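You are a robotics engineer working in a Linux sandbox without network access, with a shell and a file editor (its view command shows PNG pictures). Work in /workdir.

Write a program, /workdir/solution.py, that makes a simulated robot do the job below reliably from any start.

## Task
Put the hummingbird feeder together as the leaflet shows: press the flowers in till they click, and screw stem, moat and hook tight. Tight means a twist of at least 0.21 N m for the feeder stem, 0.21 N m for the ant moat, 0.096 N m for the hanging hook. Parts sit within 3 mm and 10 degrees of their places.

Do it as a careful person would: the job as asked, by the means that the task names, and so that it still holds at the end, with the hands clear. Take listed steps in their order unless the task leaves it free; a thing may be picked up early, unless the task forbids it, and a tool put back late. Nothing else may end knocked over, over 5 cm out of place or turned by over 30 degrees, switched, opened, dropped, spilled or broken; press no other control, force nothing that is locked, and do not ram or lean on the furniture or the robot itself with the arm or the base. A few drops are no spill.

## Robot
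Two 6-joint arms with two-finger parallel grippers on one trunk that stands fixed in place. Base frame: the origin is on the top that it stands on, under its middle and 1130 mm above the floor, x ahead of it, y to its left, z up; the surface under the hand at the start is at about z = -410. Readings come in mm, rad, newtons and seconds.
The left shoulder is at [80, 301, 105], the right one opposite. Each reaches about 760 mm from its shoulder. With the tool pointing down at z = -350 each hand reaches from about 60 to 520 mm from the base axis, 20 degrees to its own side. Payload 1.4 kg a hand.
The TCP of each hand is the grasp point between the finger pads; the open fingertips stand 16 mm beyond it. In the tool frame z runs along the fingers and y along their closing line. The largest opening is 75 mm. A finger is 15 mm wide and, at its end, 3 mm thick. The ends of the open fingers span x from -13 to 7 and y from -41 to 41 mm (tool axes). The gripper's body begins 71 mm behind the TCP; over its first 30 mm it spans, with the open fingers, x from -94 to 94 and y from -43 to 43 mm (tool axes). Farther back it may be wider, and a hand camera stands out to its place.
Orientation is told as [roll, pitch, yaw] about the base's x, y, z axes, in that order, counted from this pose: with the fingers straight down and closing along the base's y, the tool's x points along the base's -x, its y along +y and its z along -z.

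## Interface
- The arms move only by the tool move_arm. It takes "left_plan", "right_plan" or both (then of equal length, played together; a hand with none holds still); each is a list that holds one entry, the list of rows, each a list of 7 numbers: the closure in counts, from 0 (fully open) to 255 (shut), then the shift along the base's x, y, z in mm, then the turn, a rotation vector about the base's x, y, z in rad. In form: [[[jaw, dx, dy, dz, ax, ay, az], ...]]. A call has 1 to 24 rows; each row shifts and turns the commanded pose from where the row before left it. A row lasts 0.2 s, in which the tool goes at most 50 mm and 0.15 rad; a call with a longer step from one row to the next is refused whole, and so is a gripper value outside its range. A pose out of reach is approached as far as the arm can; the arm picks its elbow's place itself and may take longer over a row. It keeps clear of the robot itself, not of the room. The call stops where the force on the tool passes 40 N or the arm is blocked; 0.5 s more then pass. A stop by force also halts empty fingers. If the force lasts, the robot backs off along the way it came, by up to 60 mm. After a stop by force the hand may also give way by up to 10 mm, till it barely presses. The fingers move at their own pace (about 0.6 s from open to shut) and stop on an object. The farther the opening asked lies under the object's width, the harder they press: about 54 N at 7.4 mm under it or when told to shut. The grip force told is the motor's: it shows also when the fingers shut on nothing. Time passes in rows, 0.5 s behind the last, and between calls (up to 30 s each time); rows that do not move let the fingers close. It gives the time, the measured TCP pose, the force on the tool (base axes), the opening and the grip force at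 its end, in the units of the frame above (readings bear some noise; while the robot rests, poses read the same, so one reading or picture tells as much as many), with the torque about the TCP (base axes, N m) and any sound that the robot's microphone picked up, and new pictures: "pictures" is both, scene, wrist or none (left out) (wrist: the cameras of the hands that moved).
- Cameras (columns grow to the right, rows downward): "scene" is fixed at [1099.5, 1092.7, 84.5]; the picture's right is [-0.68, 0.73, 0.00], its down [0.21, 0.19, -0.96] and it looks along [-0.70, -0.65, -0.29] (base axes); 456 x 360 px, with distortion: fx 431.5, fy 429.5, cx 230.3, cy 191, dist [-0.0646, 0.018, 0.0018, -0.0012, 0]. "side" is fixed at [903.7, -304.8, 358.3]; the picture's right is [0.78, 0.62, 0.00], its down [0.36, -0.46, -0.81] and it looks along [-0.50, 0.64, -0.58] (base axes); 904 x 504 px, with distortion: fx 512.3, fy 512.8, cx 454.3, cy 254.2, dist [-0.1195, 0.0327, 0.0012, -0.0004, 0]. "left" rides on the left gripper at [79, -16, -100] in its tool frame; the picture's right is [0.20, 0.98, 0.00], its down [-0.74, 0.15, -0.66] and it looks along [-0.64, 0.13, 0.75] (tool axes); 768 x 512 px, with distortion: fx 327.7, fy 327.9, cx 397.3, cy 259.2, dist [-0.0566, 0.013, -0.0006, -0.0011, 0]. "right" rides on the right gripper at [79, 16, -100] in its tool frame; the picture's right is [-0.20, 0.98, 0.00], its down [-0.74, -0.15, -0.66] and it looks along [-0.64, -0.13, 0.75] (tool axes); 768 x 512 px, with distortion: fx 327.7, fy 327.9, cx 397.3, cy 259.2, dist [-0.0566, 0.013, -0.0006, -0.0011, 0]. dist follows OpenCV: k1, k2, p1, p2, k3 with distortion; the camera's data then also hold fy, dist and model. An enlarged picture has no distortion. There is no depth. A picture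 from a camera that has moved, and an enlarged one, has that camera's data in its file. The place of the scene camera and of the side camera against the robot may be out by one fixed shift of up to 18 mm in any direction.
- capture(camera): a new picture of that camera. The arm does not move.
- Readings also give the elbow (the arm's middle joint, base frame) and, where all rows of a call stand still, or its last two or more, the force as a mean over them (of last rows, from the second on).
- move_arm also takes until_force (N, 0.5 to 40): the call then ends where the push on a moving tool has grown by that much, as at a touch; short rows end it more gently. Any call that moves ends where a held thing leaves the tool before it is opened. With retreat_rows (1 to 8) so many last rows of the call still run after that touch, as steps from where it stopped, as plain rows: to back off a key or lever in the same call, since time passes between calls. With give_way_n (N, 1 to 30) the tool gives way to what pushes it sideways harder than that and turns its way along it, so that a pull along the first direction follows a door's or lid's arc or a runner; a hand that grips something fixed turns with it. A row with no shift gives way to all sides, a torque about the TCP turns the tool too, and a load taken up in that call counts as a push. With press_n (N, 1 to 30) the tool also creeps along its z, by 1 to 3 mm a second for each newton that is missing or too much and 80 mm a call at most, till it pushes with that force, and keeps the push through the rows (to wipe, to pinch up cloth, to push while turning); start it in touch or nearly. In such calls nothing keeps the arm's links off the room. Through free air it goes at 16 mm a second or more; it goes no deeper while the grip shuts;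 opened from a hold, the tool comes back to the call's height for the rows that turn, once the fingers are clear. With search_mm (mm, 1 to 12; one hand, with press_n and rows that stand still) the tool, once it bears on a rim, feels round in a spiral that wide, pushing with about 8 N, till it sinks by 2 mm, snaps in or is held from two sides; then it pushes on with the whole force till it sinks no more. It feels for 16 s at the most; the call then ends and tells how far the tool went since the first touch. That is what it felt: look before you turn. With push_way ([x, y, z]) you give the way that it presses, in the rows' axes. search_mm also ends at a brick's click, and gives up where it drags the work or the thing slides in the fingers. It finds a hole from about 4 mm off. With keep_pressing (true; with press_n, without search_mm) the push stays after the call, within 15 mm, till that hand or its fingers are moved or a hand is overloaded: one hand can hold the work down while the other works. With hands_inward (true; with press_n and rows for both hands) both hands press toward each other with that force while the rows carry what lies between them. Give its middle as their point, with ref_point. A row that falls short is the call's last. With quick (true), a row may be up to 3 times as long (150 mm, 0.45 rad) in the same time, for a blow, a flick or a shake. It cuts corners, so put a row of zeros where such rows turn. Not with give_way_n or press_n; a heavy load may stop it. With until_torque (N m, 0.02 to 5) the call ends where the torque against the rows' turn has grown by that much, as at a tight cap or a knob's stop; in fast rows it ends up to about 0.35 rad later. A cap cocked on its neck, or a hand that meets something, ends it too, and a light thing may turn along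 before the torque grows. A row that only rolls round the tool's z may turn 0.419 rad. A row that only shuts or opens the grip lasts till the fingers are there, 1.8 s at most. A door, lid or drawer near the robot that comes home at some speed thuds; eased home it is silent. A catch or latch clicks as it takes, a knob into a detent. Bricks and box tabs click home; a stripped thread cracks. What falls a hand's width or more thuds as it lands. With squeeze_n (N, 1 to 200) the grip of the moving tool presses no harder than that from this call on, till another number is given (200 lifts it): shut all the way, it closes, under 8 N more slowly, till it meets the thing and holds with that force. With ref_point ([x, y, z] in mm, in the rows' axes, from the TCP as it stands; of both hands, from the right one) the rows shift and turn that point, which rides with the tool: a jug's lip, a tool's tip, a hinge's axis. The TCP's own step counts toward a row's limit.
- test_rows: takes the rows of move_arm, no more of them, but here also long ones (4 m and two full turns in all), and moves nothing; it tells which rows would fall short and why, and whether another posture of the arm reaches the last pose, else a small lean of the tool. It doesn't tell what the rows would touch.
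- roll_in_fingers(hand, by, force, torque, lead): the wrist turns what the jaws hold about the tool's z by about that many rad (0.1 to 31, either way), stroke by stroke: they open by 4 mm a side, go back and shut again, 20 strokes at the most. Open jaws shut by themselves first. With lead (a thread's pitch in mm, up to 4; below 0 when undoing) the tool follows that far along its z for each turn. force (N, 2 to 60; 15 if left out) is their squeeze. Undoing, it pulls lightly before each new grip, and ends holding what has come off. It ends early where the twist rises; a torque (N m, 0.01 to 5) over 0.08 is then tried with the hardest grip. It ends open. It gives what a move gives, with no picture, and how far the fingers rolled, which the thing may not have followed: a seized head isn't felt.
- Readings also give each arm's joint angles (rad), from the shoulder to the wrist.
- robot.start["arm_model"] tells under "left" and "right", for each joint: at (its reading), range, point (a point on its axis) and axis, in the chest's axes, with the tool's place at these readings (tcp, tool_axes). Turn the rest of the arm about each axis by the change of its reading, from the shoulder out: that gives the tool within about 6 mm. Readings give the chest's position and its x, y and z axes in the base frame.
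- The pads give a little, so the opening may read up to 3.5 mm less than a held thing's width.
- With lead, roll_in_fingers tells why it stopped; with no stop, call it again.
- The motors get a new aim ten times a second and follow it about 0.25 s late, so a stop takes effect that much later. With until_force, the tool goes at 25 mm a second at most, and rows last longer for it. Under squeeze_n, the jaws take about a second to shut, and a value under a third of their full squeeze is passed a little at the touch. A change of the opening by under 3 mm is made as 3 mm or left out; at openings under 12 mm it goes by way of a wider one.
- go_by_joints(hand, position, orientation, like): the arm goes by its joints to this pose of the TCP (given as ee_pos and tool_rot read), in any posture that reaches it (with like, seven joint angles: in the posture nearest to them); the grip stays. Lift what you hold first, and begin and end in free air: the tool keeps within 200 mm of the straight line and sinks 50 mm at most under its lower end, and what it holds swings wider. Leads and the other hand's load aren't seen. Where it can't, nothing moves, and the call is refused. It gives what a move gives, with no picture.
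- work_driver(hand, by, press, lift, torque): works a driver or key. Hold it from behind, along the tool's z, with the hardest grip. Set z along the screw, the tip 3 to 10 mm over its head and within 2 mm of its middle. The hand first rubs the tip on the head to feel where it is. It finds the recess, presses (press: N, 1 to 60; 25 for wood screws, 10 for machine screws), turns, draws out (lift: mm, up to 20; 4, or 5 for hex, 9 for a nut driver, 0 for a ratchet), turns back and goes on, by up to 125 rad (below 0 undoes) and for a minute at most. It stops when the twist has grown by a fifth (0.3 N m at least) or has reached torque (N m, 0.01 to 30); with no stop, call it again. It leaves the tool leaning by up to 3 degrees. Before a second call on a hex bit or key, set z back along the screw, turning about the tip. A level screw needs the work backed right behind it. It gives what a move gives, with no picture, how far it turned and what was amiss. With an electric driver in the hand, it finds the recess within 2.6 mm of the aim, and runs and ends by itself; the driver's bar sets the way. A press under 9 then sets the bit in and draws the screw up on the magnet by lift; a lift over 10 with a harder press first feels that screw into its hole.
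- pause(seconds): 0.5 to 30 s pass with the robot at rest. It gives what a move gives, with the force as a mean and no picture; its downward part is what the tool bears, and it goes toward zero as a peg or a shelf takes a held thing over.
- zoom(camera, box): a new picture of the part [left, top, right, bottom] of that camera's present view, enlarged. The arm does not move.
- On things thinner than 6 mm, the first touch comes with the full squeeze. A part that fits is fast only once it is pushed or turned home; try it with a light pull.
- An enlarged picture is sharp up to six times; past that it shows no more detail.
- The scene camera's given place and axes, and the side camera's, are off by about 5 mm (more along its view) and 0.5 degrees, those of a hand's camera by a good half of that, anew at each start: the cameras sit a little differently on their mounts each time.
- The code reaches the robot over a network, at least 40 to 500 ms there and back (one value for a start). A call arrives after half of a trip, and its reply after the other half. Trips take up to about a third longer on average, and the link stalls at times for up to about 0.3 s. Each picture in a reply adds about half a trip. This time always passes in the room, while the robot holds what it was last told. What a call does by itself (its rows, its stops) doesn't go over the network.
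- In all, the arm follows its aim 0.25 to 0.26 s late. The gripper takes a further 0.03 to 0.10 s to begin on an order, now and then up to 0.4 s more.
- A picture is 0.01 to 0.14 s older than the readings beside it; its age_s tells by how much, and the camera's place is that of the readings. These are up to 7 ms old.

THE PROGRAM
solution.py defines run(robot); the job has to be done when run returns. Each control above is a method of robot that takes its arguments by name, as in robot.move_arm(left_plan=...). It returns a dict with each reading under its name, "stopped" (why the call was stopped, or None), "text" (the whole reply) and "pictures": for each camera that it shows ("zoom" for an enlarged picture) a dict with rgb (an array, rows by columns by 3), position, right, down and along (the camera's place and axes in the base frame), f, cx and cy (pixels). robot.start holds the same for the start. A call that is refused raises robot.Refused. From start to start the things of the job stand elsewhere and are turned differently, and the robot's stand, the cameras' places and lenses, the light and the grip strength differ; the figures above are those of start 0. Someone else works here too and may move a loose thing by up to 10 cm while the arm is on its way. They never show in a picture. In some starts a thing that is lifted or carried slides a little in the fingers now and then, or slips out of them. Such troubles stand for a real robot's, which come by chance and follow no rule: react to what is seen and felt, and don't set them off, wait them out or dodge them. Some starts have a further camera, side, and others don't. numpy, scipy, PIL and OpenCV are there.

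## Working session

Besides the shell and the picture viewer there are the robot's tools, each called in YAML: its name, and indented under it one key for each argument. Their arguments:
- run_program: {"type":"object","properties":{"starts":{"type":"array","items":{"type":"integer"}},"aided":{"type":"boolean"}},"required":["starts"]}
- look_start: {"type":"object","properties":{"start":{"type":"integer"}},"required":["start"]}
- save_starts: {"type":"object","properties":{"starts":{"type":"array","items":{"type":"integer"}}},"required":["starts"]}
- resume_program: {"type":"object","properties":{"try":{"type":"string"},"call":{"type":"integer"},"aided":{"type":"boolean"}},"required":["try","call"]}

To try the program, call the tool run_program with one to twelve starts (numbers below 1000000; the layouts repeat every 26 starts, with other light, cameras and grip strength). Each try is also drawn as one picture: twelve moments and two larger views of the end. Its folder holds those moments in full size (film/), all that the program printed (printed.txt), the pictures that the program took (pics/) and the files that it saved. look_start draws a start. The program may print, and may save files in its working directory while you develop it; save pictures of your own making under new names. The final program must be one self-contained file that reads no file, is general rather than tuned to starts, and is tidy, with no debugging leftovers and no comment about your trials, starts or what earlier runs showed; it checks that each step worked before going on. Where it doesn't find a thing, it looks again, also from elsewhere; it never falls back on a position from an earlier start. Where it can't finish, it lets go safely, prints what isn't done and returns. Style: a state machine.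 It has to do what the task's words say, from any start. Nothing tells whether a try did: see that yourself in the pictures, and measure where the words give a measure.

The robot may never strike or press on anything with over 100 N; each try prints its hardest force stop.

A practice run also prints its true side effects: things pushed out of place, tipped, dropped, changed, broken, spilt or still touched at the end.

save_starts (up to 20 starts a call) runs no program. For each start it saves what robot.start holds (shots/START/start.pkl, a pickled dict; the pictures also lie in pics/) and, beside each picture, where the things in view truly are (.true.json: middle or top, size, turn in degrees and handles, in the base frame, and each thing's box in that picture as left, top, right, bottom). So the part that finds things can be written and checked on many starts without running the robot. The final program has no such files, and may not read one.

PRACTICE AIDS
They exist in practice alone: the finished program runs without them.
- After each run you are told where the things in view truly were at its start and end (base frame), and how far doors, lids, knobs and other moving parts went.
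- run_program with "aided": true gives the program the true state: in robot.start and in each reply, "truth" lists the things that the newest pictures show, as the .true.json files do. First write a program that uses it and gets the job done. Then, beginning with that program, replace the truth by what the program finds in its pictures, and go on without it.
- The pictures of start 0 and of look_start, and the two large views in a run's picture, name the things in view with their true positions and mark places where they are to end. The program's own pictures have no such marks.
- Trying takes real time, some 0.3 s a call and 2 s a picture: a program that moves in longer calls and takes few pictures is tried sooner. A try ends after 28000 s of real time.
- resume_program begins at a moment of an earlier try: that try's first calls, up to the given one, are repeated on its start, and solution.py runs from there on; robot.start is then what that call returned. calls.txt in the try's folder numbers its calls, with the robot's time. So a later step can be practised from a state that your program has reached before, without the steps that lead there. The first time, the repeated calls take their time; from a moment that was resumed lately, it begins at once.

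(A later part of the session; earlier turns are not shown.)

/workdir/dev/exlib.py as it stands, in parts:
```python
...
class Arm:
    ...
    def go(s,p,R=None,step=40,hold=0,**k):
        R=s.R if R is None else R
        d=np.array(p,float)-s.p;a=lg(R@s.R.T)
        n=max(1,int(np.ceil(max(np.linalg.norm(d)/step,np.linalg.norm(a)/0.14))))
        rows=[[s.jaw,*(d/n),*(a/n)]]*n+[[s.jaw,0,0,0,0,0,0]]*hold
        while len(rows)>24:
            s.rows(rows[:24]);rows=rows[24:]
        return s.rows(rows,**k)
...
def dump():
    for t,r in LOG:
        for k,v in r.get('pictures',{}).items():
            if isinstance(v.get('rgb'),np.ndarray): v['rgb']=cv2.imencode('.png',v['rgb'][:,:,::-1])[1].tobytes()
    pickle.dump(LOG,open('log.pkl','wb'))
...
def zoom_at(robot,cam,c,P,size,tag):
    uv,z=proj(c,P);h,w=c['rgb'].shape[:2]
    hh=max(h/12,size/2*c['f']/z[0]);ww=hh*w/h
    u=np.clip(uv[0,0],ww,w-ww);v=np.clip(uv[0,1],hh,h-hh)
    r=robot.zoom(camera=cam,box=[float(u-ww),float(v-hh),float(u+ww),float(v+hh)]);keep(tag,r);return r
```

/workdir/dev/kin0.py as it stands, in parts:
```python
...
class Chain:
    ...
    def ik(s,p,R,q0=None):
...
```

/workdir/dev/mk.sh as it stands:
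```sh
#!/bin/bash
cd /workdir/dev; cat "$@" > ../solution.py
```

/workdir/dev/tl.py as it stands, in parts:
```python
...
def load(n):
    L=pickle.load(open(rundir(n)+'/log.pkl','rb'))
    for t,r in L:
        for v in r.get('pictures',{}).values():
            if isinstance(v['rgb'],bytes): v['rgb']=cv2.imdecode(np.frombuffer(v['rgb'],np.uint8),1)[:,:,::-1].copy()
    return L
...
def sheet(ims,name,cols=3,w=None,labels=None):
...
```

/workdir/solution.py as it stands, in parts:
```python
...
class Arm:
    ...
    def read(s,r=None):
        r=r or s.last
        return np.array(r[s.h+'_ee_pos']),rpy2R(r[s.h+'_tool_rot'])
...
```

View /workdir/pics/u1.png

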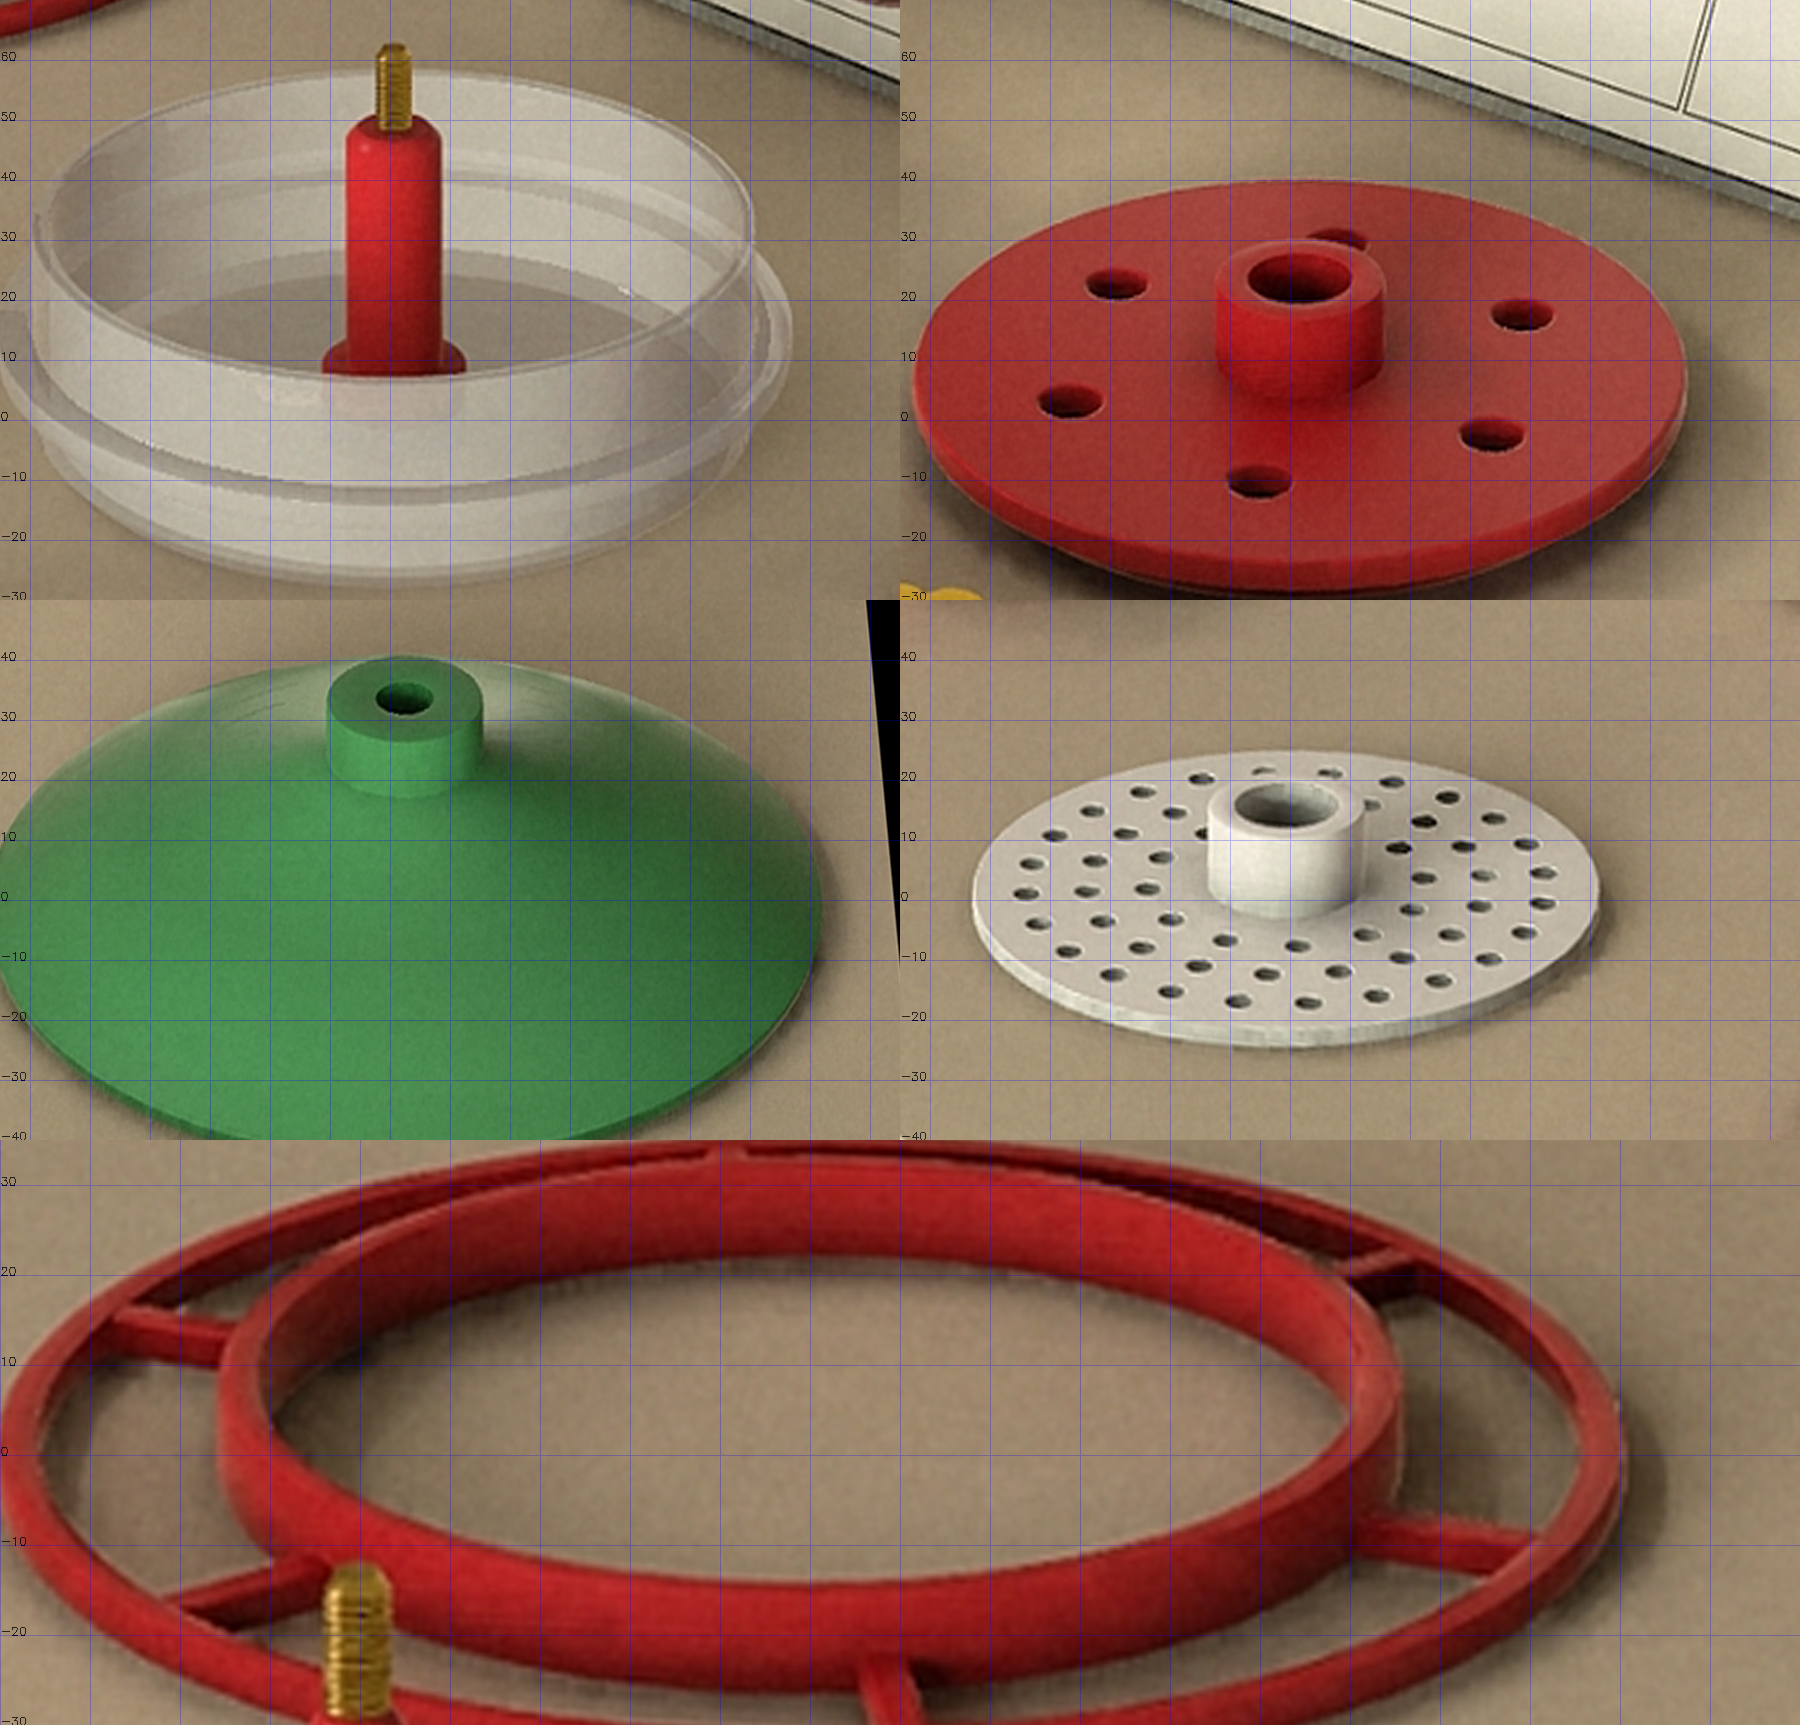

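```bash
cd /workdir/dev
cat > p10_geom.py <<'E'
import cv2
import numpy as np
from scipy.spatial.transform import Rotation

UP = np.array([0.0, 0.0, 1.0])
DOWNWARD = np.diag([-1.0, 1.0, -1.0])      # tool axes with the fingers straight down
TABLE_Z = -410.0


# ---------------------------------------------------------------- geometry

def unit(v):
    v = np.asarray(v, float)
    return v / np.maximum(np.linalg.norm(v, axis=-1, keepdims=True), 1e-12)


def turn(rotvec):
    return cv2.Rodrigues(np.asarray(rotvec, float))[0]


def rotvec(matrix):
    return Rotation.from_matrix(matrix).as_rotvec()


def turn_onto(a, b):
    """The shortest turn that takes direction a to direction b."""
    axis = np.cross(a, b)
    return turn(unit(axis) * np.arctan2(np.linalg.norm(axis), np.dot(a, b)))


def wrap(angle, period=2 * np.pi):
    return (angle + period / 2) % period - period / 2


class Pose:
    """A rigid placement: axes R and origin p."""

    def __init__(self, p=(0, 0, 0), R=None):
        self.p = np.array(p, float)
        self.R = np.eye(3) if R is None else np.array(R, float)

    def __matmul__(self, other):
        return Pose(self.p + self.R @ other.p, self.R @ other.R)

    def __call__(self, points):
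        return np.asarray(points, float) @ self.R.T + self.p

    @property
    def inverse(self):
        return Pose(-self.R.T @ self.p, self.R.T)

    @property
    def axis(self):
        return self.R[:, 2]

    def shifted(self, shift):
        return Pose(self.p + shift, self.R)

    def turned(self, R, about=None):
        about = self.p if about is None else about
        return Pose(about + R @ (self.p - about), R @ self.R)

    def nudged(self, step):
        return Pose(self.p + step[:3], turn(step[3:]) @ self.R)

    def step_to(self, other):
        return np.r_[other.p - self.p, rotvec(other.R @ self.R.T)]

E
cat > p20_parts.py <<'E'

# ---------------------------------------------------------------- the parts

# Colours are given relative to the table top's.
COLOURS = {
    "table": (1.0, 1.0, 1.0), "red": (0.9, 0.25, 0.32), "green": (0.3, 0.65, 0.45),
    "yellow": (1.15, 0.97, 0.38), "orange": (1.1, 0.6, 0.25), "brass": (0.75, 0.6, 0.22),
    "white": (1.15, 1.22, 1.38), "clear": (0.95, 1.0, 1.09), "dark": (0.25, 0.22, 0.25),
    "wood": (0.8, 0.65, 0.45),
}
COLOUR_NAMES = list(COLOURS)


def lathe(colour, *outline, at=(0.0, 0.0)):
    """Segments (x, y, r0, z0, r1, z1, colour) of a surface turned about a vertical axis."""
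    return [(*at, *a, *b, COLOUR_NAMES.index(colour)) for a, b in zip(outline, outline[1:])]


def stud(z, length):
    return lathe("brass", (2.9, z), (2.9, z + length - 1), (2, z + length), (0, z + length))


def petals():
    angles = np.arange(5) * 2 * np.pi / 5
    return sum((lathe("yellow", (0, 12), (5.3, 12), (5.3, 21), (0, 21),
                      at=(7.3 * np.cos(a), 7.3 * np.sin(a))) for a in angles), [])


# Each shape stands on its own z = 0, sizes in mm.
SHAPES = {name: np.array(segments) for name, segments in {
    "dish": lathe("clear", (57, 0), (60, 3), (60, 13), (66, 14), (66, 16), (60, 16), (60, 34),
                  (58, 34), (58, 3), (0, 3))
    + lathe("red", (12, 3), (12, 10), (8, 10), (8, 48), (6, 50), (0, 50)) + stud(50, 12),
    "ring": lathe("red", (60.6, 0), (66, 0), (66, 10), (65, 11), (60.6, 11), (60.6, 0))
    + lathe("red", (86, 0), (90, 0), (90, 4), (89, 5), (86, 5), (86, 0)),
    "guard": lathe("white", (8.5, 0), (52, 0), (52, 3), (13, 3), (13, 15), (12, 16), (8.5, 16),
                   (8.5, 0)),
    "cover": lathe("red", (8.5, 6), (56, 6), (56, 0), (57.5, 0), (57.5, 6), (64, 6), (64, 9),
                   (63, 10), (14, 10), (14, 23), (13, 24), (8.5, 24), (8.5, 6)),
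    "flower": lathe("yellow", (0, 0), (4, 0), (4.5, 1), (4.5, 12))
    + lathe("yellow", (5, 21), (0, 21)) + petals()
    + lathe("orange", (4.5, 21.1), (0, 21.1)) + lathe("dark", (1.5, 21.2), (0, 21.2)),
    "stem": lathe("red", (0, 0), (12.5, 0), (13, 15), (5, 23), (5, 67), (11, 73), (11, 75), (4, 75),
                  (4, 85), (0, 85)) + stud(85, 12),
    "shade": lathe("green", (4.6, 24), (67, 0), (69, 0), (69, 1.5), (40, 16), (13, 25), (13, 34),
                   (4.6, 34), (4.6, 24)),
    "moat": lathe("red", (0, 0), (21, 0), (24, 3), (24, 25.5), (23.5, 26), (21.5, 26), (21.5, 3),
                  (7, 3), (7, 29), (0, 29)) + stud(29, 10),
    "hook": lathe("brass", (0, 0), (9.7, 0), (10, 12.5), (1.8, 15.5), (1.8, 27), (0, 27)),
}.items()}


class Part:
    def __init__(self, kind, pose):
        self.kind = kind
        self.pose = pose

    @property
    def shape(self):
        return SHAPES[self.kind]

    def cast(self, eye, rays):
        """How far each ray from eye runs till it meets the part, and the colour there."""
        x, y, r0, z0, r1, z1, colour = self.shape.T
        o = self.pose.inverse(eye)
        d = rays @ self.pose.R
        dx, dy, dz = d[:, :1], d[:, 1:2], d[:, 2:]
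        ox, oy = o[0] - x, o[1] - y
        flat = z0 == z1
        slope = (r1 - r0) / np.where(flat, 1, z1 - z0)
        radius = r0 + slope * (o[2] - z0)
        a = dx ** 2 + dy ** 2 - (slope * dz) ** 2
        b = ox * dx + oy * dy - radius * slope * dz
        c = ox ** 2 + oy ** 2 - radius ** 2
        with np.errstate(divide="ignore", invalid="ignore"):
            t = (z0 - o[2]) / dz
            r = np.hypot(ox + t * dx, oy + t * dy)
            reach = np.where(flat & (t > 0) & ((r - r0) * (r - r1) <= 0), t, np.inf)
            root = np.sqrt(b * b - a * c)
            for t in ((-b - root) / a, (-b + root) / a):
                z = o[2] + t * dz
                hit = ~flat & (t > 0) & ((z - z0) * (z - z1) <= 0)
                reach = np.minimum(reach, np.where(hit, t, np.inf))
        return reach.min(1), colour[reach.argmin(1)].astype(int)

    def contours(self, eye, spacing):
        """Points and tangents on the creases and on the outlines as seen from eye."""
        o = self.pose.inverse(eye)
        points, tangents = [], []
        rims = np.unique(np.r_[self.shape[:, :4], self.shape[:, [0, 1, 4, 5]]], axis=0)
        for x, y, r, z in rims[rims[:, 2] > 0]:
            a = np.linspace(0, 2 * np.pi, max(16, int(2 * np.pi * r / spacing)), endpoint=False)
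            points.append(np.c_[x + r * np.cos(a), y + r * np.sin(a), 0 * a + z])
            tangents.append(np.c_[-np.sin(a), np.cos(a), 0 * a])
        for x, y, r0, z0, r1, z1, _ in self.shape:
            if z0 == z1:
                continue
            cosine = (r0 + (r1 - r0) / (z1 - z0) * (o[2] - z0)) / np.hypot(o[0] - x, o[1] - y)
            count = int(np.hypot(r1 - r0, z1 - z0) / spacing + 0.5)
            if abs(cosine) >= 1 or not count:
                continue
            share = (np.arange(count)[:, None] + 0.5) / count
            for side in (-1, 1):
                a = np.arctan2(o[1] - y, o[0] - x) + side * np.arccos(cosine)
                ends = np.array([[x + r * np.cos(a), y + r * np.sin(a), z]
                                 for r, z in ((r0, z0), (r1, z1))])
                points.append(ends[0] + share * (ends[1] - ends[0]))
                tangents.append(np.tile(unit(ends[1] - ends[0]), (count, 1)))
        return self.pose(np.vstack(points)), np.vstack(tangents) @ self.pose.R.T


def first_hit(parts, eye, rays):
    """Distance, colour and part index of what each ray meets first (the table if nothing)."""
    reach = np.full(len(rays), np.inf)
    colour = np.zeros(len(rays), int)
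    which = np.full(len(rays), -1)
    for index, part in enumerate(parts):
        top = part.shape[:, [3, 5]].max()
        radius = np.hypot(part.shape[:, 2].max() + np.abs(part.shape[:, :2]).max(), top / 2) + 1
        miss = np.linalg.norm(np.cross(rays, part.pose([0, 0, top / 2]) - eye), axis=1)
        near = np.flatnonzero(miss < radius)
        if len(near):
            t, c = part.cast(eye, rays[near])
            nearer = t < reach[near]
            hit = near[nearer]
            reach[hit], colour[hit], which[hit] = t[nearer], c[nearer], index
    return reach, colour, which

E
cat > p30_vision.py <<'E'

# ---------------------------------------------------------------- pictures

def tone(colour):
    """Hue shares and a lightly weighted brightness, so that shadows change it little."""
    total = colour.sum(-1, keepdims=True) + 0.06
    return np.concatenate([(colour + 0.02) / total, 0.08 * np.log(total)], -1)


TONES = tone(np.array(list(COLOURS.values())))


class View:
    """One picture with its camera; colours are relative to the table top's."""

    def __init__(self, picture, pose, table_colour):
        self.pose = pose
        self.focal = np.array([picture["f"], picture.get("fy", picture["f"])])
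        self.centre = np.array([picture["cx"], picture["cy"]])
        self.dist = np.array(picture.get("dist", np.zeros(5)), float)
        self.colour = cv2.GaussianBlur(picture["rgb"].astype(np.float32), (0, 0), 0.8)
        self.colour /= np.float32(table_colour)
        self.size = np.array(self.colour.shape[1::-1])
        self.hidden = np.zeros(self.colour.shape[:2], np.uint8)

    def project(self, points):
        q = self.pose.inverse(points)
        depth = np.maximum(q[..., 2], 1.0)
        x, y = np.clip(q[..., 0] / depth, -3, 3), np.clip(q[..., 1] / depth, -3, 3)
        k1, k2, p1, p2, k3 = self.dist
        r2 = x * x + y * y
        gain = 1 + r2 * (k1 + r2 * (k2 + r2 * k3))
        return self.centre + self.focal * np.stack(
            [x * gain + 2 * p1 * x * y + p2 * (r2 + 2 * x * x),
             y * gain + 2 * p2 * x * y + p1 * (r2 + 2 * y * y)], -1)

    def rays(self, pixels):
        matrix = np.diag([*self.focal, 1.0])
        matrix[:2, 2] = self.centre
        flat = cv2.undistortPoints(np.reshape(pixels, (-1, 1, 2)).astype(float), matrix, self.dist)
        return unit(np.c_[flat[:, 0], np.ones(len(flat))] @ self.pose.R.T)

    def scale(self, point):
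        """Pixels to the millimetre at a point."""
        return self.focal[0] / max(self.pose.inverse(point)[2], 20.0)

    def shows(self, pixels, margin=2):
        inside = np.all((pixels >= margin) & (pixels < self.size - 1 - margin), axis=-1)
        u, v = np.moveaxis(np.clip(pixels, 0, self.size - 1).astype(int), -1, 0)
        return inside & (self.hidden[v, u] == 0)

    def sample(self, pixels):
        """Colours at a two-dimensional array of pixels."""
        return cv2.remap(self.colour, pixels.astype(np.float32), None, cv2.INTER_LINEAR,
                         borderMode=cv2.BORDER_REPLICATE)


class Edges:
    """The changes of colour that some parts should cause in a view, and where they do."""

    def __init__(self, view, parts, others, spacing):
        eye = view.pose.p
        found = [part.contours(eye, spacing) for part in parts]
        points, tangents = (np.vstack(column) for column in zip(*found))
        seen = view.shows(view.project(points))
        points, tangents = points[seen], tangents[seen]
        across = unit(np.cross(points - eye, tangents))
        scene = [*parts, *others]
        t0, c0, _ = first_hit(scene, eye, unit(points - 0.08 * across - eye))
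        t1, c1, _ = first_hit(scene, eye, unit(points + 0.08 * across - eye))
        keep = (c0 != c1) & (np.minimum(t0, t1) > np.linalg.norm(points - eye, axis=1) - 2)
        self.view = view
        self.points = points[keep]
        self.change = TONES[c1[keep]] - TONES[c0[keep]]
        along = unit(view.project(self.points + 0.1 * tangents[keep]) - view.project(self.points))
        normal = along[:, ::-1] * [1, -1]
        aside = view.project(self.points + 0.1 * across[keep]) - view.project(self.points)
        self.normal = normal * np.sign(np.sum(normal * aside, 1))[:, None]

    def search(self, reach):
        """Looks for each edge up to reach pixels to either side of where it should be."""
        view = self.view
        offsets = np.arange(-int(reach) - 5, int(reach) + 6)
        start = view.project(self.points)
        line = start[:, None] + offsets[:, None] * self.normal[:, None]
        aside = 1.5 * (self.normal[:, ::-1] * [1, -1])[:, None]
        colour = sum(view.sample(line + k * aside) for k in (-1, 0, 1)) / 3
        strength = np.sum(self.change ** 2, 1)
        level = np.einsum("nsk,nk->ns", tone(colour), self.change / strength[:, None])
        rise = (level[:, 4:] - level[:, :-4])[:, 3:-3] * view.shows(line[:, 5:-5])
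        best = np.argmax(np.minimum(rise, 0.7 + 0.1 * rise)
                         * np.exp(-0.5 * (offsets[5:-5] / (1.2 * reach)) ** 2), 1)
        rows = np.arange(len(best))[:, None]
        self.found = rise[rows[:, 0], best] > 0.22
        window = colour[rows, best[:, None] + np.arange(1, 10)]
        span = window[:, -1] - window[:, 0]
        share = np.einsum("nsk,nk->ns", window - window[:, :1], span)
        share = np.clip(share / (np.sum(span ** 2, 1)[:, None] + 1e-9), 0, 1)
        offset = offsets[5 + best] + 4.5 - share.sum(1)
        self.pixels = start + offset[:, None] * self.normal
        self.weight = self.found * np.minimum(1, np.sqrt(strength) / 0.12) ** 2

    def misfit(self, points):
        return np.sum((self.view.project(points) - self.pixels) * self.normal, 1)


def fit(view, parts, others=(), slack=6.0, shift=10.0, tilt=0.05, spin=0.01):
    """Moves the parts as one body onto their edges in the view.

    slack is how far (mm) they may be off in the picture; shift (mm), tilt and spin (rad) tell how
    well their pose is known. Returns the share of the edges that agree and the covariance.
    """
    first = parts[0].pose
    seats = [first.inverse @ part.pose for part in parts]
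    scale = view.scale(first.p)
    prior = np.diag(np.r_[np.ones(3) / np.square(shift), np.ones(3) / tilt ** 2])
    prior[3:, 3:] += np.outer(first.axis, first.axis) * (1 / spin ** 2 - 1 / tilt ** 2)
    width = max(part.shape[:, 2].max() for part in parts)
    share, information = 0.0, prior
    reach = max(slack * scale, 4)
    for final in (False,) * int(np.ceil(np.log(reach / 4) / np.log(1.7))) + (False, True):
        edges = Edges(view, parts, others, np.clip(width / 16, 0.8, 3.0))
        if len(edges.points) < 12:
            return 0.0, np.linalg.inv(prior)
        edges.search(reach)
        pose = parts[0].pose
        local = pose.inverse(edges.points)
        for cutoff in np.geomspace(1.5 * reach, max(reach / 2.5, 2.5), 4):
            error = edges.misfit(pose(local))
            slopes = np.stack([edges.misfit(pose.nudged(step)(local)) - error
                               for step in 1e-4 * np.eye(6)], 1) / 1e-4
            weight = edges.weight * np.maximum(0, 1 - (error / cutoff) ** 2) ** 2
            weight = weight / (0.5 * cutoff) ** 2 * min(1, 60 / (weight.sum() + 1e-9))
            information = slopes.T @ (weight[:, None] * slopes) + prior
            pull = slopes.T @ (weight * error) + prior @ first.step_to(pose)
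            pose = pose.nudged(-np.linalg.solve(information, pull))
        for part, seat in zip(parts, seats):
            part.pose = pose @ seat
        if final:
            close = np.abs(edges.misfit(pose(local))) < max(1.5, 0.5 * scale)
            share = np.mean(edges.found & close)
        reach = max(reach / 1.7, 4)
    return share, np.linalg.inv(information)

E
cat > vt.py <<'E'
from tl import *
for f in ('p10_geom','p20_parts','p30_vision'): exec(open(f'/workdir/dev/{f}.py').read())
np.set_printoptions(precision=2,suppress=True,linewidth=170)
def campose(c):
    U,_,V=np.linalg.svd(np.array([c['right'],c['down'],c['along']]).T);return Pose(c['position'],U@V)
def toolpose(r,h='left'): return Pose(r[h+'_ee_pos'],Rotation.from_euler('xyz',r[h+'_tool_rot']).as_matrix()@DOWNWARD)
def truth_parts(T):
    P=[]
    for t in T:
        k=t['name'].split()[-1];k='flower' if k=='port' else k
        if k in SHAPES: P.append(Part(k,Pose([*t['centre'][:2],t['foot_top_z'][0]],turn([0,0,np.radians(t['yaw'])]))))
    return P
def draw(view,rgb,parts,others=(),sc=1,reach=4):
    im=cv2.resize(rgb,None,fx=sc,fy=sc,interpolation=cv2.INTER_CUBIC)
    for p in parts:
        e=Edges(view,[p],[q for q in [*parts,*others] if q is not p],1.5)
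        if len(e.points)<2: continue
        e.search(reach);m=e.misfit(e.points)
        for uv,f,d in zip(view.project(e.points),e.found,m):
            cv2.circle(im,tuple(((uv+0.5)*sc*16-8).astype(int)),14,(0,255,0) if f and abs(d)<1.5 else (0,0,255),-1,cv2.LINE_AA,4)
    return im
E
cat > an4.py <<'E'
from vt import *
import time
L=load(4);T=L[0][1]['truth'];ims=[]
for i,(t,r) in enumerate(L[1:16]):
    c=r['pictures']['left'];v=View(c,campose(c),(158,144,119));P=truth_parts(T)
    P=sorted(P,key=lambda p:p.kind!='dish');p0=P[0].pose
    t0=time.time()
    # coarse search over camera rotation
    best=None
    cl=np.argmin(((tone(v.colour)[:,:,None,:3]-TONES[:,:3])**2).sum(-1),2)
    G=np.mgrid[8:760:6,8:500:6].reshape(2,-1).T;_,cc,_=first_hit(P,v.pose.p,v.rays(G));m=np.isin(cc,(1,2,3));X=v.pose.p+200*v.rays(G[m]);cc=cc[m]
    base=v.pose;tp=toolpose(r)
    for a in np.arange(-.12,.12,.01):
      for b in np.arange(-.12,.12,.01):
        v.pose=Pose(base.p,base.R@turn([a,b,0]));uv=v.project(X);ok=v.shows(uv);u=uv[ok].astype(int)
        s=np.sum(cl[u[:,1],u[:,0]]==cc[ok])
        if best is None or s>best[0]: best=(s,v.pose)
    v.pose=best[1]
    s,cov=fit(v,P,slack=14,shift=20,tilt=0.1,spin=0.1)
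    E=p0@P[0].pose.inverse@v.pose@base.inverse   # read -> true
    print(i,f'{s:.2f} {time.time()-t0:.1f}s',tp.p,np.array(r['left_joint angles'])[[0,1,3,4,5,6]],'dTCP',E(tp.p)-tp.p,'rot',np.degrees(rotvec(E.R)))
    ims.append(draw(v,c['rgb'],P))
sheet([ims[i] for i in (0,2,4,10)],'f1',2)
E
python3 an4.py
```

```text
0 0.76 0.5s [404.  318.3 -94. ] [-0.05  0.7   1.8   0.63  1.57 -0.01] dTCP [-0.74 -1.06 -1.05] rot [ 0.2  -0.63 -2.45]
1 0.76 0.4s [ 398.1  318.  -195.4] [-0.05  0.98  1.79  0.38  1.57 -0.01] dTCP [-1.37 -0.93 -1.  ] rot [ 0.1  -0.78 -2.39]
2 0.72 0.4s [ 398.6  318.4 -265. ] [-0.05  1.21  1.69  0.25  1.57 -0.01] dTCP [-0.28 -1.32 -1.57] rot [ 0.19 -0.91 -2.42]
3 0.52 0.4s [ 398.7  318.2 -270.9] [-0.14  1.21  1.74  0.2   1.57  0.69] dTCP [ 0.55 -2.96 -1.72] rot [ 0.21 -0.58 -2.45]
4 0.65 0.4s [ 395.4  317.7 -274.5] [-0.18  1.18  1.89  0.09  1.57  1.44] dTCP [ 1.06 -3.31 -0.58] rot [-0.12 -0.48 -2.42]
5 0.70 0.4s [ 399.5  321.5 -271.4] [ 0.02  1.21  1.73  0.2   1.57 -0.69] dTCP [-0.35  2.19 -1.47] rot [-0.03 -1.03 -1.97]
6 0.61 0.4s [ 394.8  322.  -274.2] [ 0.07  1.18  1.88  0.1   1.57 -1.43] dTCP [ 0.42  3.18 -0.65] rot [-0.16 -0.95 -1.89]
7 0.71 0.4s [ 401.7  318.4 -267. ] [-0.05  1.22  1.68  0.24  1.57 -0.01] dTCP [ 0.1  -1.46 -1.88] rot [ 0.23 -1.04 -2.5 ]
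8 0.65 0.4s [ 396.9  318.9 -274.3] [-0.06  1.14  2.08 -0.41  1.57 -0.01] dTCP [-0.6  -1.24 -1.09] rot [ 0.89 -0.63 -2.3 ]
9 0.68 0.4s [ 403.2  319.2 -266.7] [-0.06  1.41  1.26  0.71  1.57 -0.  ] dTCP [ 1.85 -1.6  -3.06] rot [-0.21 -1.47 -2.34]
10 0.71 0.4s [ 422.3  519.9 -276.5] [-0.54  1.45  1.11  0.57  1.58 -0.  ] dTCP [-0.39 -5.34 -3.81] rot [ 0.2  -1.   -2.28]
11 0.74 0.4s [ 417.5  515.1 -285.6] [-0.63  1.42  1.25  0.49  1.57  0.96] dTCP [ 2.73 -7.4  -5.03] rot [-0.2  -0.41 -2.39]
12 0.82 0.5s [ 396.3  613.9 -286.7] [-0.75  1.41  1.27  0.22  1.58  0.01] dTCP [ 2.22 -7.82 -4.83] rot [ 0.12 -0.2  -1.99]
13 0.69 0.4s [ 392.3  321.2 -273.8] [-0.06  1.23  1.7   0.23  1.57 -0.  ] dTCP [ 0.12 -0.78 -2.2 ] rot [ 0.18 -1.   -2.29]
14 0.81 0.3s [ 403.   195.3 -273.1] [0.29 1.26 1.59 0.27 1.57 0.01] dTCP [ 1.11  3.4  -1.43] rot [ 0.3  -1.05 -2.15]
```

View /workdir/pics/f1.png

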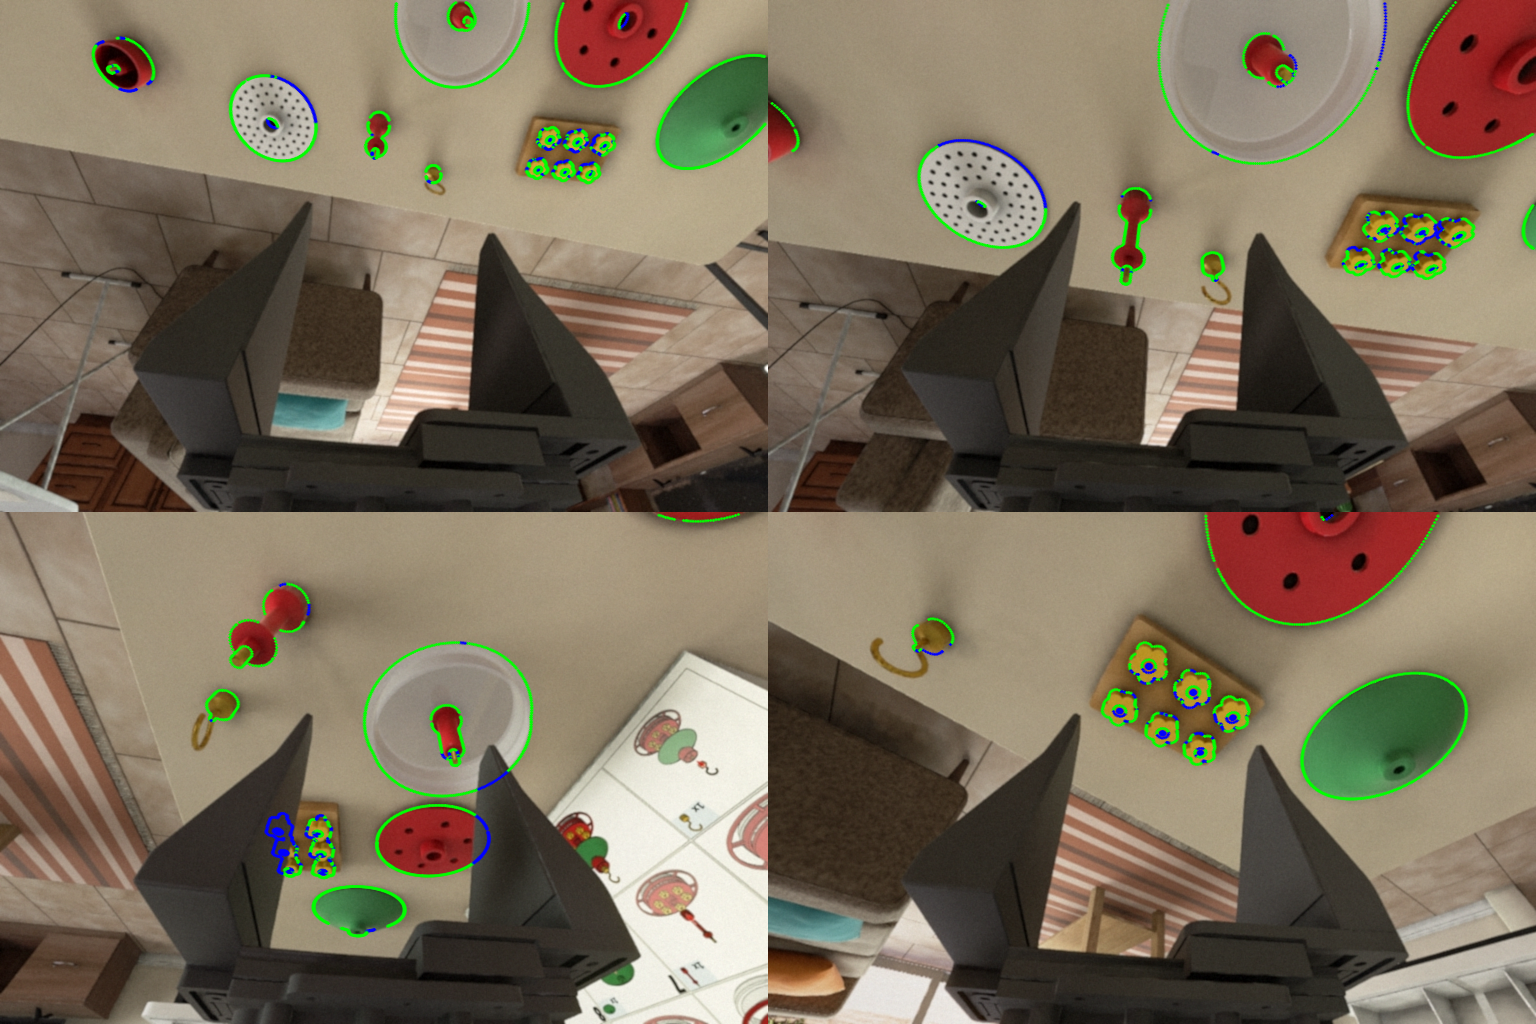

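```bash
cd /workdir/dev; cat > ex4.py <<'E'
def run(robot):
    L=Arm(robot,'left');Rr=Arm(robot,'right'); S=robot.start;keep('start',S)
    C=Chain(S['arm_model']['left'],np.array([0,0,105.]))
    Rr.go([300,-250,112])
    L.show=lambda *a:None
    L.go([380,320,0]);L.go([380,320,-200])
    rng=np.random.default_rng(0);n=0
    pts=[]
    while len(pts)<45:
        az=rng.uniform(-0.7,0.95);rad=rng.uniform(250,520);z=rng.uniform(-290,-150)
        p=np.array([60+rad*np.cos(az),300+rad*np.sin(az),z])
        if p[0]<310: continue
        yaw=rng.choice([0,0,rng.uniform(-100,100)]);tilt=rng.choice([0,0,rng.uniform(-20,35)])
        if az>0.4 and yaw<-50 or az<-0.3 and yaw<-40: continue
        R=pose(p,yaw,tilt);q,e=C.ik(p,R)
        if e>0.1 or q[2]<0.6: continue
        pts.append((p,R))
    for p,R in pts:
        r=L.go(p,R,hold=1,pictures='wrist');keep('v',r);r['cmd']=(L.p.copy(),L.R.copy())
        if 'out of reach' in r['text']: print('short');L.p,L.R=L.read()
    p=np.array([300,200,-250.]);L.go(p,pose(p,0,-10))
    for jaw in (0,128,200,255):
        L.jaw=jaw;r=L.go(L.p,hold=4,pictures='wrist');keep(f'jaw{jaw}',r)
        keep(f'jz{jaw}',robot.zoom(camera='left',box=[270,150,530,323]))
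    L.jaw=128
    for yaw in (0,45,90,-45):
        r=L.go(p,pose(p,yaw,0));keep('pose',r)
        for cam in ('scene','side'): zoom_at(robot,cam,S['pictures'][cam],p+[20,0,50],200,'g'+cam)
    dump()
E
./mk.sh kin0.py exlib.py ex4.py
```

```text
(no output)
```

run_program:
  starts: [0,29,58,87]
  aided: true

```text
start 0: the program ran to its end; ended at 139 s after 69 calls; force stops 0; side effects: none; picture: runs/007_start0/film.png
truly, at the start (base frame, mm): nectar dish middle [343.0, 367.0, -379.0], turned 89.0 degrees; perch ring middle [258.0, 118.0, -404.0], turned 116.0 degrees; insect guard middle [495.0, 176.0, -402.0], turned 92.0 degrees; feeder cover middle [308.0, 529.0, -398.0], turned 86.0 degrees; sun shade middle [368.0, 720.0, -393.0], turned 60.0 degrees; flower port middle [476.0, 516.0, -394.0], turned 97.0 degrees; flower port middle [471.0, 552.0, -394.0], turned 97.0 degrees; flower port middle [466.0, 587.0, -394.0], turned 97.0 degrees; flower port middle [436.0, 511.0, -394.0], turned 97.0 degrees; flower port middle [431.0, 546.0, -394.0], turned 97.0 degrees; flower port middle [427.0, 582.0, -394.0], turned 97.0 degrees; feeder stem middle [470.0, 305.0, -361.0], turned 86.0 degrees; ant moat middle [458.0, 17.0, -390.0], turned 87.0 degrees; hanging hook middle [521.0, 389.0, -381.0], turned 82.0 degrees
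truly, at the end (base frame, mm): nectar dish middle [343.0, 367.0, -379.0], turned 89.0 degrees; perch ring middle [258.0, 118.0, -404.0], turned 116.0 degrees; insect guard middle [495.0, 176.0, -402.0], turned 92.0 degrees; feeder cover middle [308.0, 529.0, -398.0], turned 86.0 degrees; sun shade middle [368.0, 720.0, -393.0], turned 60.0 degrees; flower port middle [476.0, 516.0, -394.0], turned 97.0 degrees; flower port middle [471.0, 552.0, -394.0], turned 97.0 degrees; flower port middle [466.0, 587.0, -394.0], turned 97.0 degrees; flower port middle [436.0, 511.0, -394.0], turned 97.0 degrees; flower port middle [431.0, 546.0, -394.0], turned 97.0 degrees; flower port middle [427.0, 582.0, -394.0], turned 97.0 degrees; feeder stem middle [470.0, 305.0, -361.0], turned 86.0 degrees; ant moat middle [458.0, 17.0, -390.0], turned 87.0 degrees; hanging hook middle [521.0, 389.0, -381.0], turned 82.0 degrees; leaflet middle [101.0, 489.0, -277.0], turned 87.0 degrees; flower holder middle [451.0, 549.0, -403.0], turned 97.0 degrees
 t2.2 r cmd [ 300. -250.  112.] err [1.2 2.3 0. ] [-0.    0.4  -0.11] F [1.8, 0.5, 0.6] T [0.05, 0.01, -0.04] w 75.0 0.1

start 29: the program ran to its end; ended at 149 s after 69 calls; force stops 0; side effects: none; picture: runs/007_start29/film.png
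truly, at the start (base frame, mm): nectar dish middle [312.0, 325.0, -379.0], turned 83.0 degrees; perch ring middle [289.0, 49.0, -404.0], turned 119.0 degrees; insect guard middle [494.0, 123.0, -402.0], turned 101.0 degrees; feeder cover middle [291.0, 537.0, -398.0], turned 81.0 degrees; sun shade middle [365.0, 737.0, -393.0], turned 113.0 degrees; flower port middle [477.0, 484.0, -394.0], turned 95.0 degrees; flower port middle [474.0, 520.0, -394.0], turned 95.0 degrees; flower port middle [471.0, 556.0, -394.0], turned 95.0 degrees; flower port middle [438.0, 480.0, -394.0], turned 95.0 degrees; flower port middle [434.0, 516.0, -394.0], turned 95.0 degrees; flower port middle [431.0, 552.0, -394.0], turned 95.0 degrees; feeder stem middle [430.0, 266.0, -361.0], turned 57.0 degrees; ant moat middle [512.0, 7.0, -390.0], turned 89.0 degrees; hanging hook middle [454.0, 343.0, -381.0], turned 85.0 degrees
truly, at the end (base frame, mm): nectar dish middle [312.0, 325.0, -379.0], turned 83.0 degrees; perch ring middle [289.0, 49.0, -404.0], turned 119.0 degrees; insect guard middle [494.0, 123.0, -402.0], turned 101.0 degrees; feeder cover middle [291.0, 537.0, -398.0], turned 81.0 degrees; sun shade middle [365.0, 737.0, -393.0], turned 113.0 degrees; flower port middle [477.0, 484.0, -394.0], turned 95.0 degrees; flower port middle [474.0, 520.0, -394.0], turned 95.0 degrees; flower port middle [471.0, 556.0, -394.0], turned 95.0 degrees; flower port middle [438.0, 480.0, -394.0], turned 95.0 degrees; flower port middle [434.0, 516.0, -394.0], turned 95.0 degrees; flower port middle [431.0, 552.0, -394.0], turned 95.0 degrees; feeder stem middle [430.0, 266.0, -361.0], turned 57.0 degrees; ant moat middle [512.0, 7.0, -390.0], turned 89.0 degrees; hanging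 hook middle [454.0, 343.0, -381.0], turned 85.0 degrees; leaflet middle [62.0, 406.0, -277.0], turned 86.0 degrees; flower holder middle [454.0, 518.0, -403.0], turned 95.0 degrees
 t2.1 r cmd [ 300. -250.  112.] err [ 0.4  2.4 -0.8] [-0.12  0.51 -0.17] F [1.1, 1.5, -0.2] T [-0.04, -0.02, -0.03] w 75.0 0.0

start 58: the program ran to its end; ended at 135 s after 69 calls; force stops 0; side effects: none; picture: runs/007_start58/film.png
truly, at the start (base frame, mm): nectar dish middle [369.0, 357.0, -379.0], turned 74.0 degrees; perch ring middle [262.0, 116.0, -404.0], turned 85.0 degrees; insect guard middle [505.0, 161.0, -402.0], turned 84.0 degrees; feeder cover middle [286.0, 524.0, -398.0], turned 93.0 degrees; sun shade middle [452.0, 697.0, -393.0], turned 93.0 degrees; flower port middle [498.0, 496.0, -394.0], turned 108.0 degrees; flower port middle [487.0, 530.0, -394.0], turned 108.0 degrees; flower port middle [475.0, 564.0, -394.0], turned 108.0 degrees; flower port middle [460.0, 484.0, -394.0], turned 108.0 degrees; flower port middle [449.0, 518.0, -394.0], turned 108.0 degrees; flower port middle [437.0, 552.0, -394.0], turned 108.0 degrees; feeder stem middle [531.0, 256.0, -361.0], turned 64.0 degrees; ant moat middle [422.0, 16.0, -390.0], turned 110.0 degrees; hanging hook middle [549.0, 351.0, -381.0], turned 72.0 degrees
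truly, at the end (base frame, mm): nectar dish middle [369.0, 357.0, -379.0], turned 74.0 degrees; perch ring middle [262.0, 116.0, -404.0], turned 85.0 degrees; insect guard middle [505.0, 161.0, -402.0], turned 84.0 degrees; feeder cover middle [286.0, 524.0, -398.0], turned 93.0 degrees; sun shade middle [452.0, 697.0, -393.0], turned 93.0 degrees; flower port middle [498.0, 496.0, -394.0], turned 108.0 degrees; flower port middle [487.0, 530.0, -394.0], turned 108.0 degrees; flower port middle [475.0, 564.0, -394.0], turned 108.0 degrees; flower port middle [460.0, 484.0, -394.0], turned 108.0 degrees; flower port middle [449.0, 518.0, -394.0], turned 108.0 degrees; flower port middle [437.0, 552.0, -394.0], turned 108.0 degrees; feeder stem middle [531.0, 256.0, -361.0], turned 64.0 degrees; ant moat middle [422.0, 16.0, -390.0], turned 110.0 degrees; hanging hook middle [549.0, 351.0, -381.0], turned 72.0 degrees; leaflet middle [83.0, 449.0, -277.0], turned 92.0 degrees; flower holder middle [468.0, 524.0, -403.0], turned 108.0 degrees
 t2.0 r cmd [ 300. -250.  112.] err [ 1.6  0.9 -1.8] [-0.35  0.46 -0.05] F [1.6, 0.8, 0.4] T [0.01, 0.05, -0.03] w 74.9 0.1

start 87: the program ran to its end; ended at 147 s after 69 calls; force stops 0; side effects: none; picture: runs/007_start87/film.png
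truly, at the start (base frame, mm): nectar dish middle [344.0, 354.0, -379.0], turned 103.0 degrees; perch ring middle [289.0, 81.0, -404.0], turned 89.0 degrees; insect guard middle [495.0, 175.0, -402.0], turned 106.0 degrees; feeder cover middle [272.0, 530.0, -398.0], turned 80.0 degrees; sun shade middle [361.0, 735.0, -393.0], turned 122.0 degrees; flower port middle [432.0, 482.0, -394.0], turned 68.0 degrees; flower port middle [445.0, 515.0, -394.0], turned 68.0 degrees; flower port middle [458.0, 549.0, -394.0], turned 68.0 degrees; flower port middle [394.0, 497.0, -394.0], turned 68.0 degrees; flower port middle [408.0, 530.0, -394.0], turned 68.0 degrees; flower port middle [421.0, 564.0, -394.0], turned 68.0 degrees; feeder stem middle [478.0, 314.0, -361.0], turned 99.0 degrees; ant moat middle [478.0, 13.0, -390.0], turned 102.0 degrees; hanging hook middle [519.0, 365.0, -381.0], turned 111.0 degrees
truly, at the end (base frame, mm): nectar dish middle [344.0, 354.0, -379.0], turned 103.0 degrees; perch ring middle [289.0, 81.0, -404.0], turned 89.0 degrees; insect guard middle [495.0, 175.0, -402.0], turned 106.0 degrees; feeder cover middle [272.0, 530.0, -398.0], turned 80.0 degrees; sun shade middle [361.0, 735.0, -393.0], turned 122.0 degrees; flower port middle [432.0, 482.0, -394.0], turned 68.0 degrees; flower port middle [445.0, 515.0, -394.0], turned 68.0 degrees; flower port middle [458.0, 549.0, -394.0], turned 68.0 degrees; flower port middle [394.0, 497.0, -394.0], turned 68.0 degrees; flower port middle [408.0, 530.0, -394.0], turned 68.0 degrees; flower port middle [421.0, 564.0, -394.0], turned 68.0 degrees; feeder stem middle [478.0, 314.0, -361.0], turned 99.0 degrees; ant moat middle [478.0, 13.0, -390.0], turned 102.0 degrees; hanging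 hook middle [519.0, 365.0, -381.0], turned 111.0 degrees; leaflet middle [66.0, 341.0, -277.0], turned 86.0 degrees; flower holder middle [426.0, 523.0, -403.0], turned 68.0 degrees
 t2.1 r cmd [ 300. -250.  112.] err [-0.   5.3  1.1] [ 0.11  0.34 -0.23] F [1.2, -0.4, 0.9] T [0.01, 0.05, 0.0] w 74.9 0.0
```

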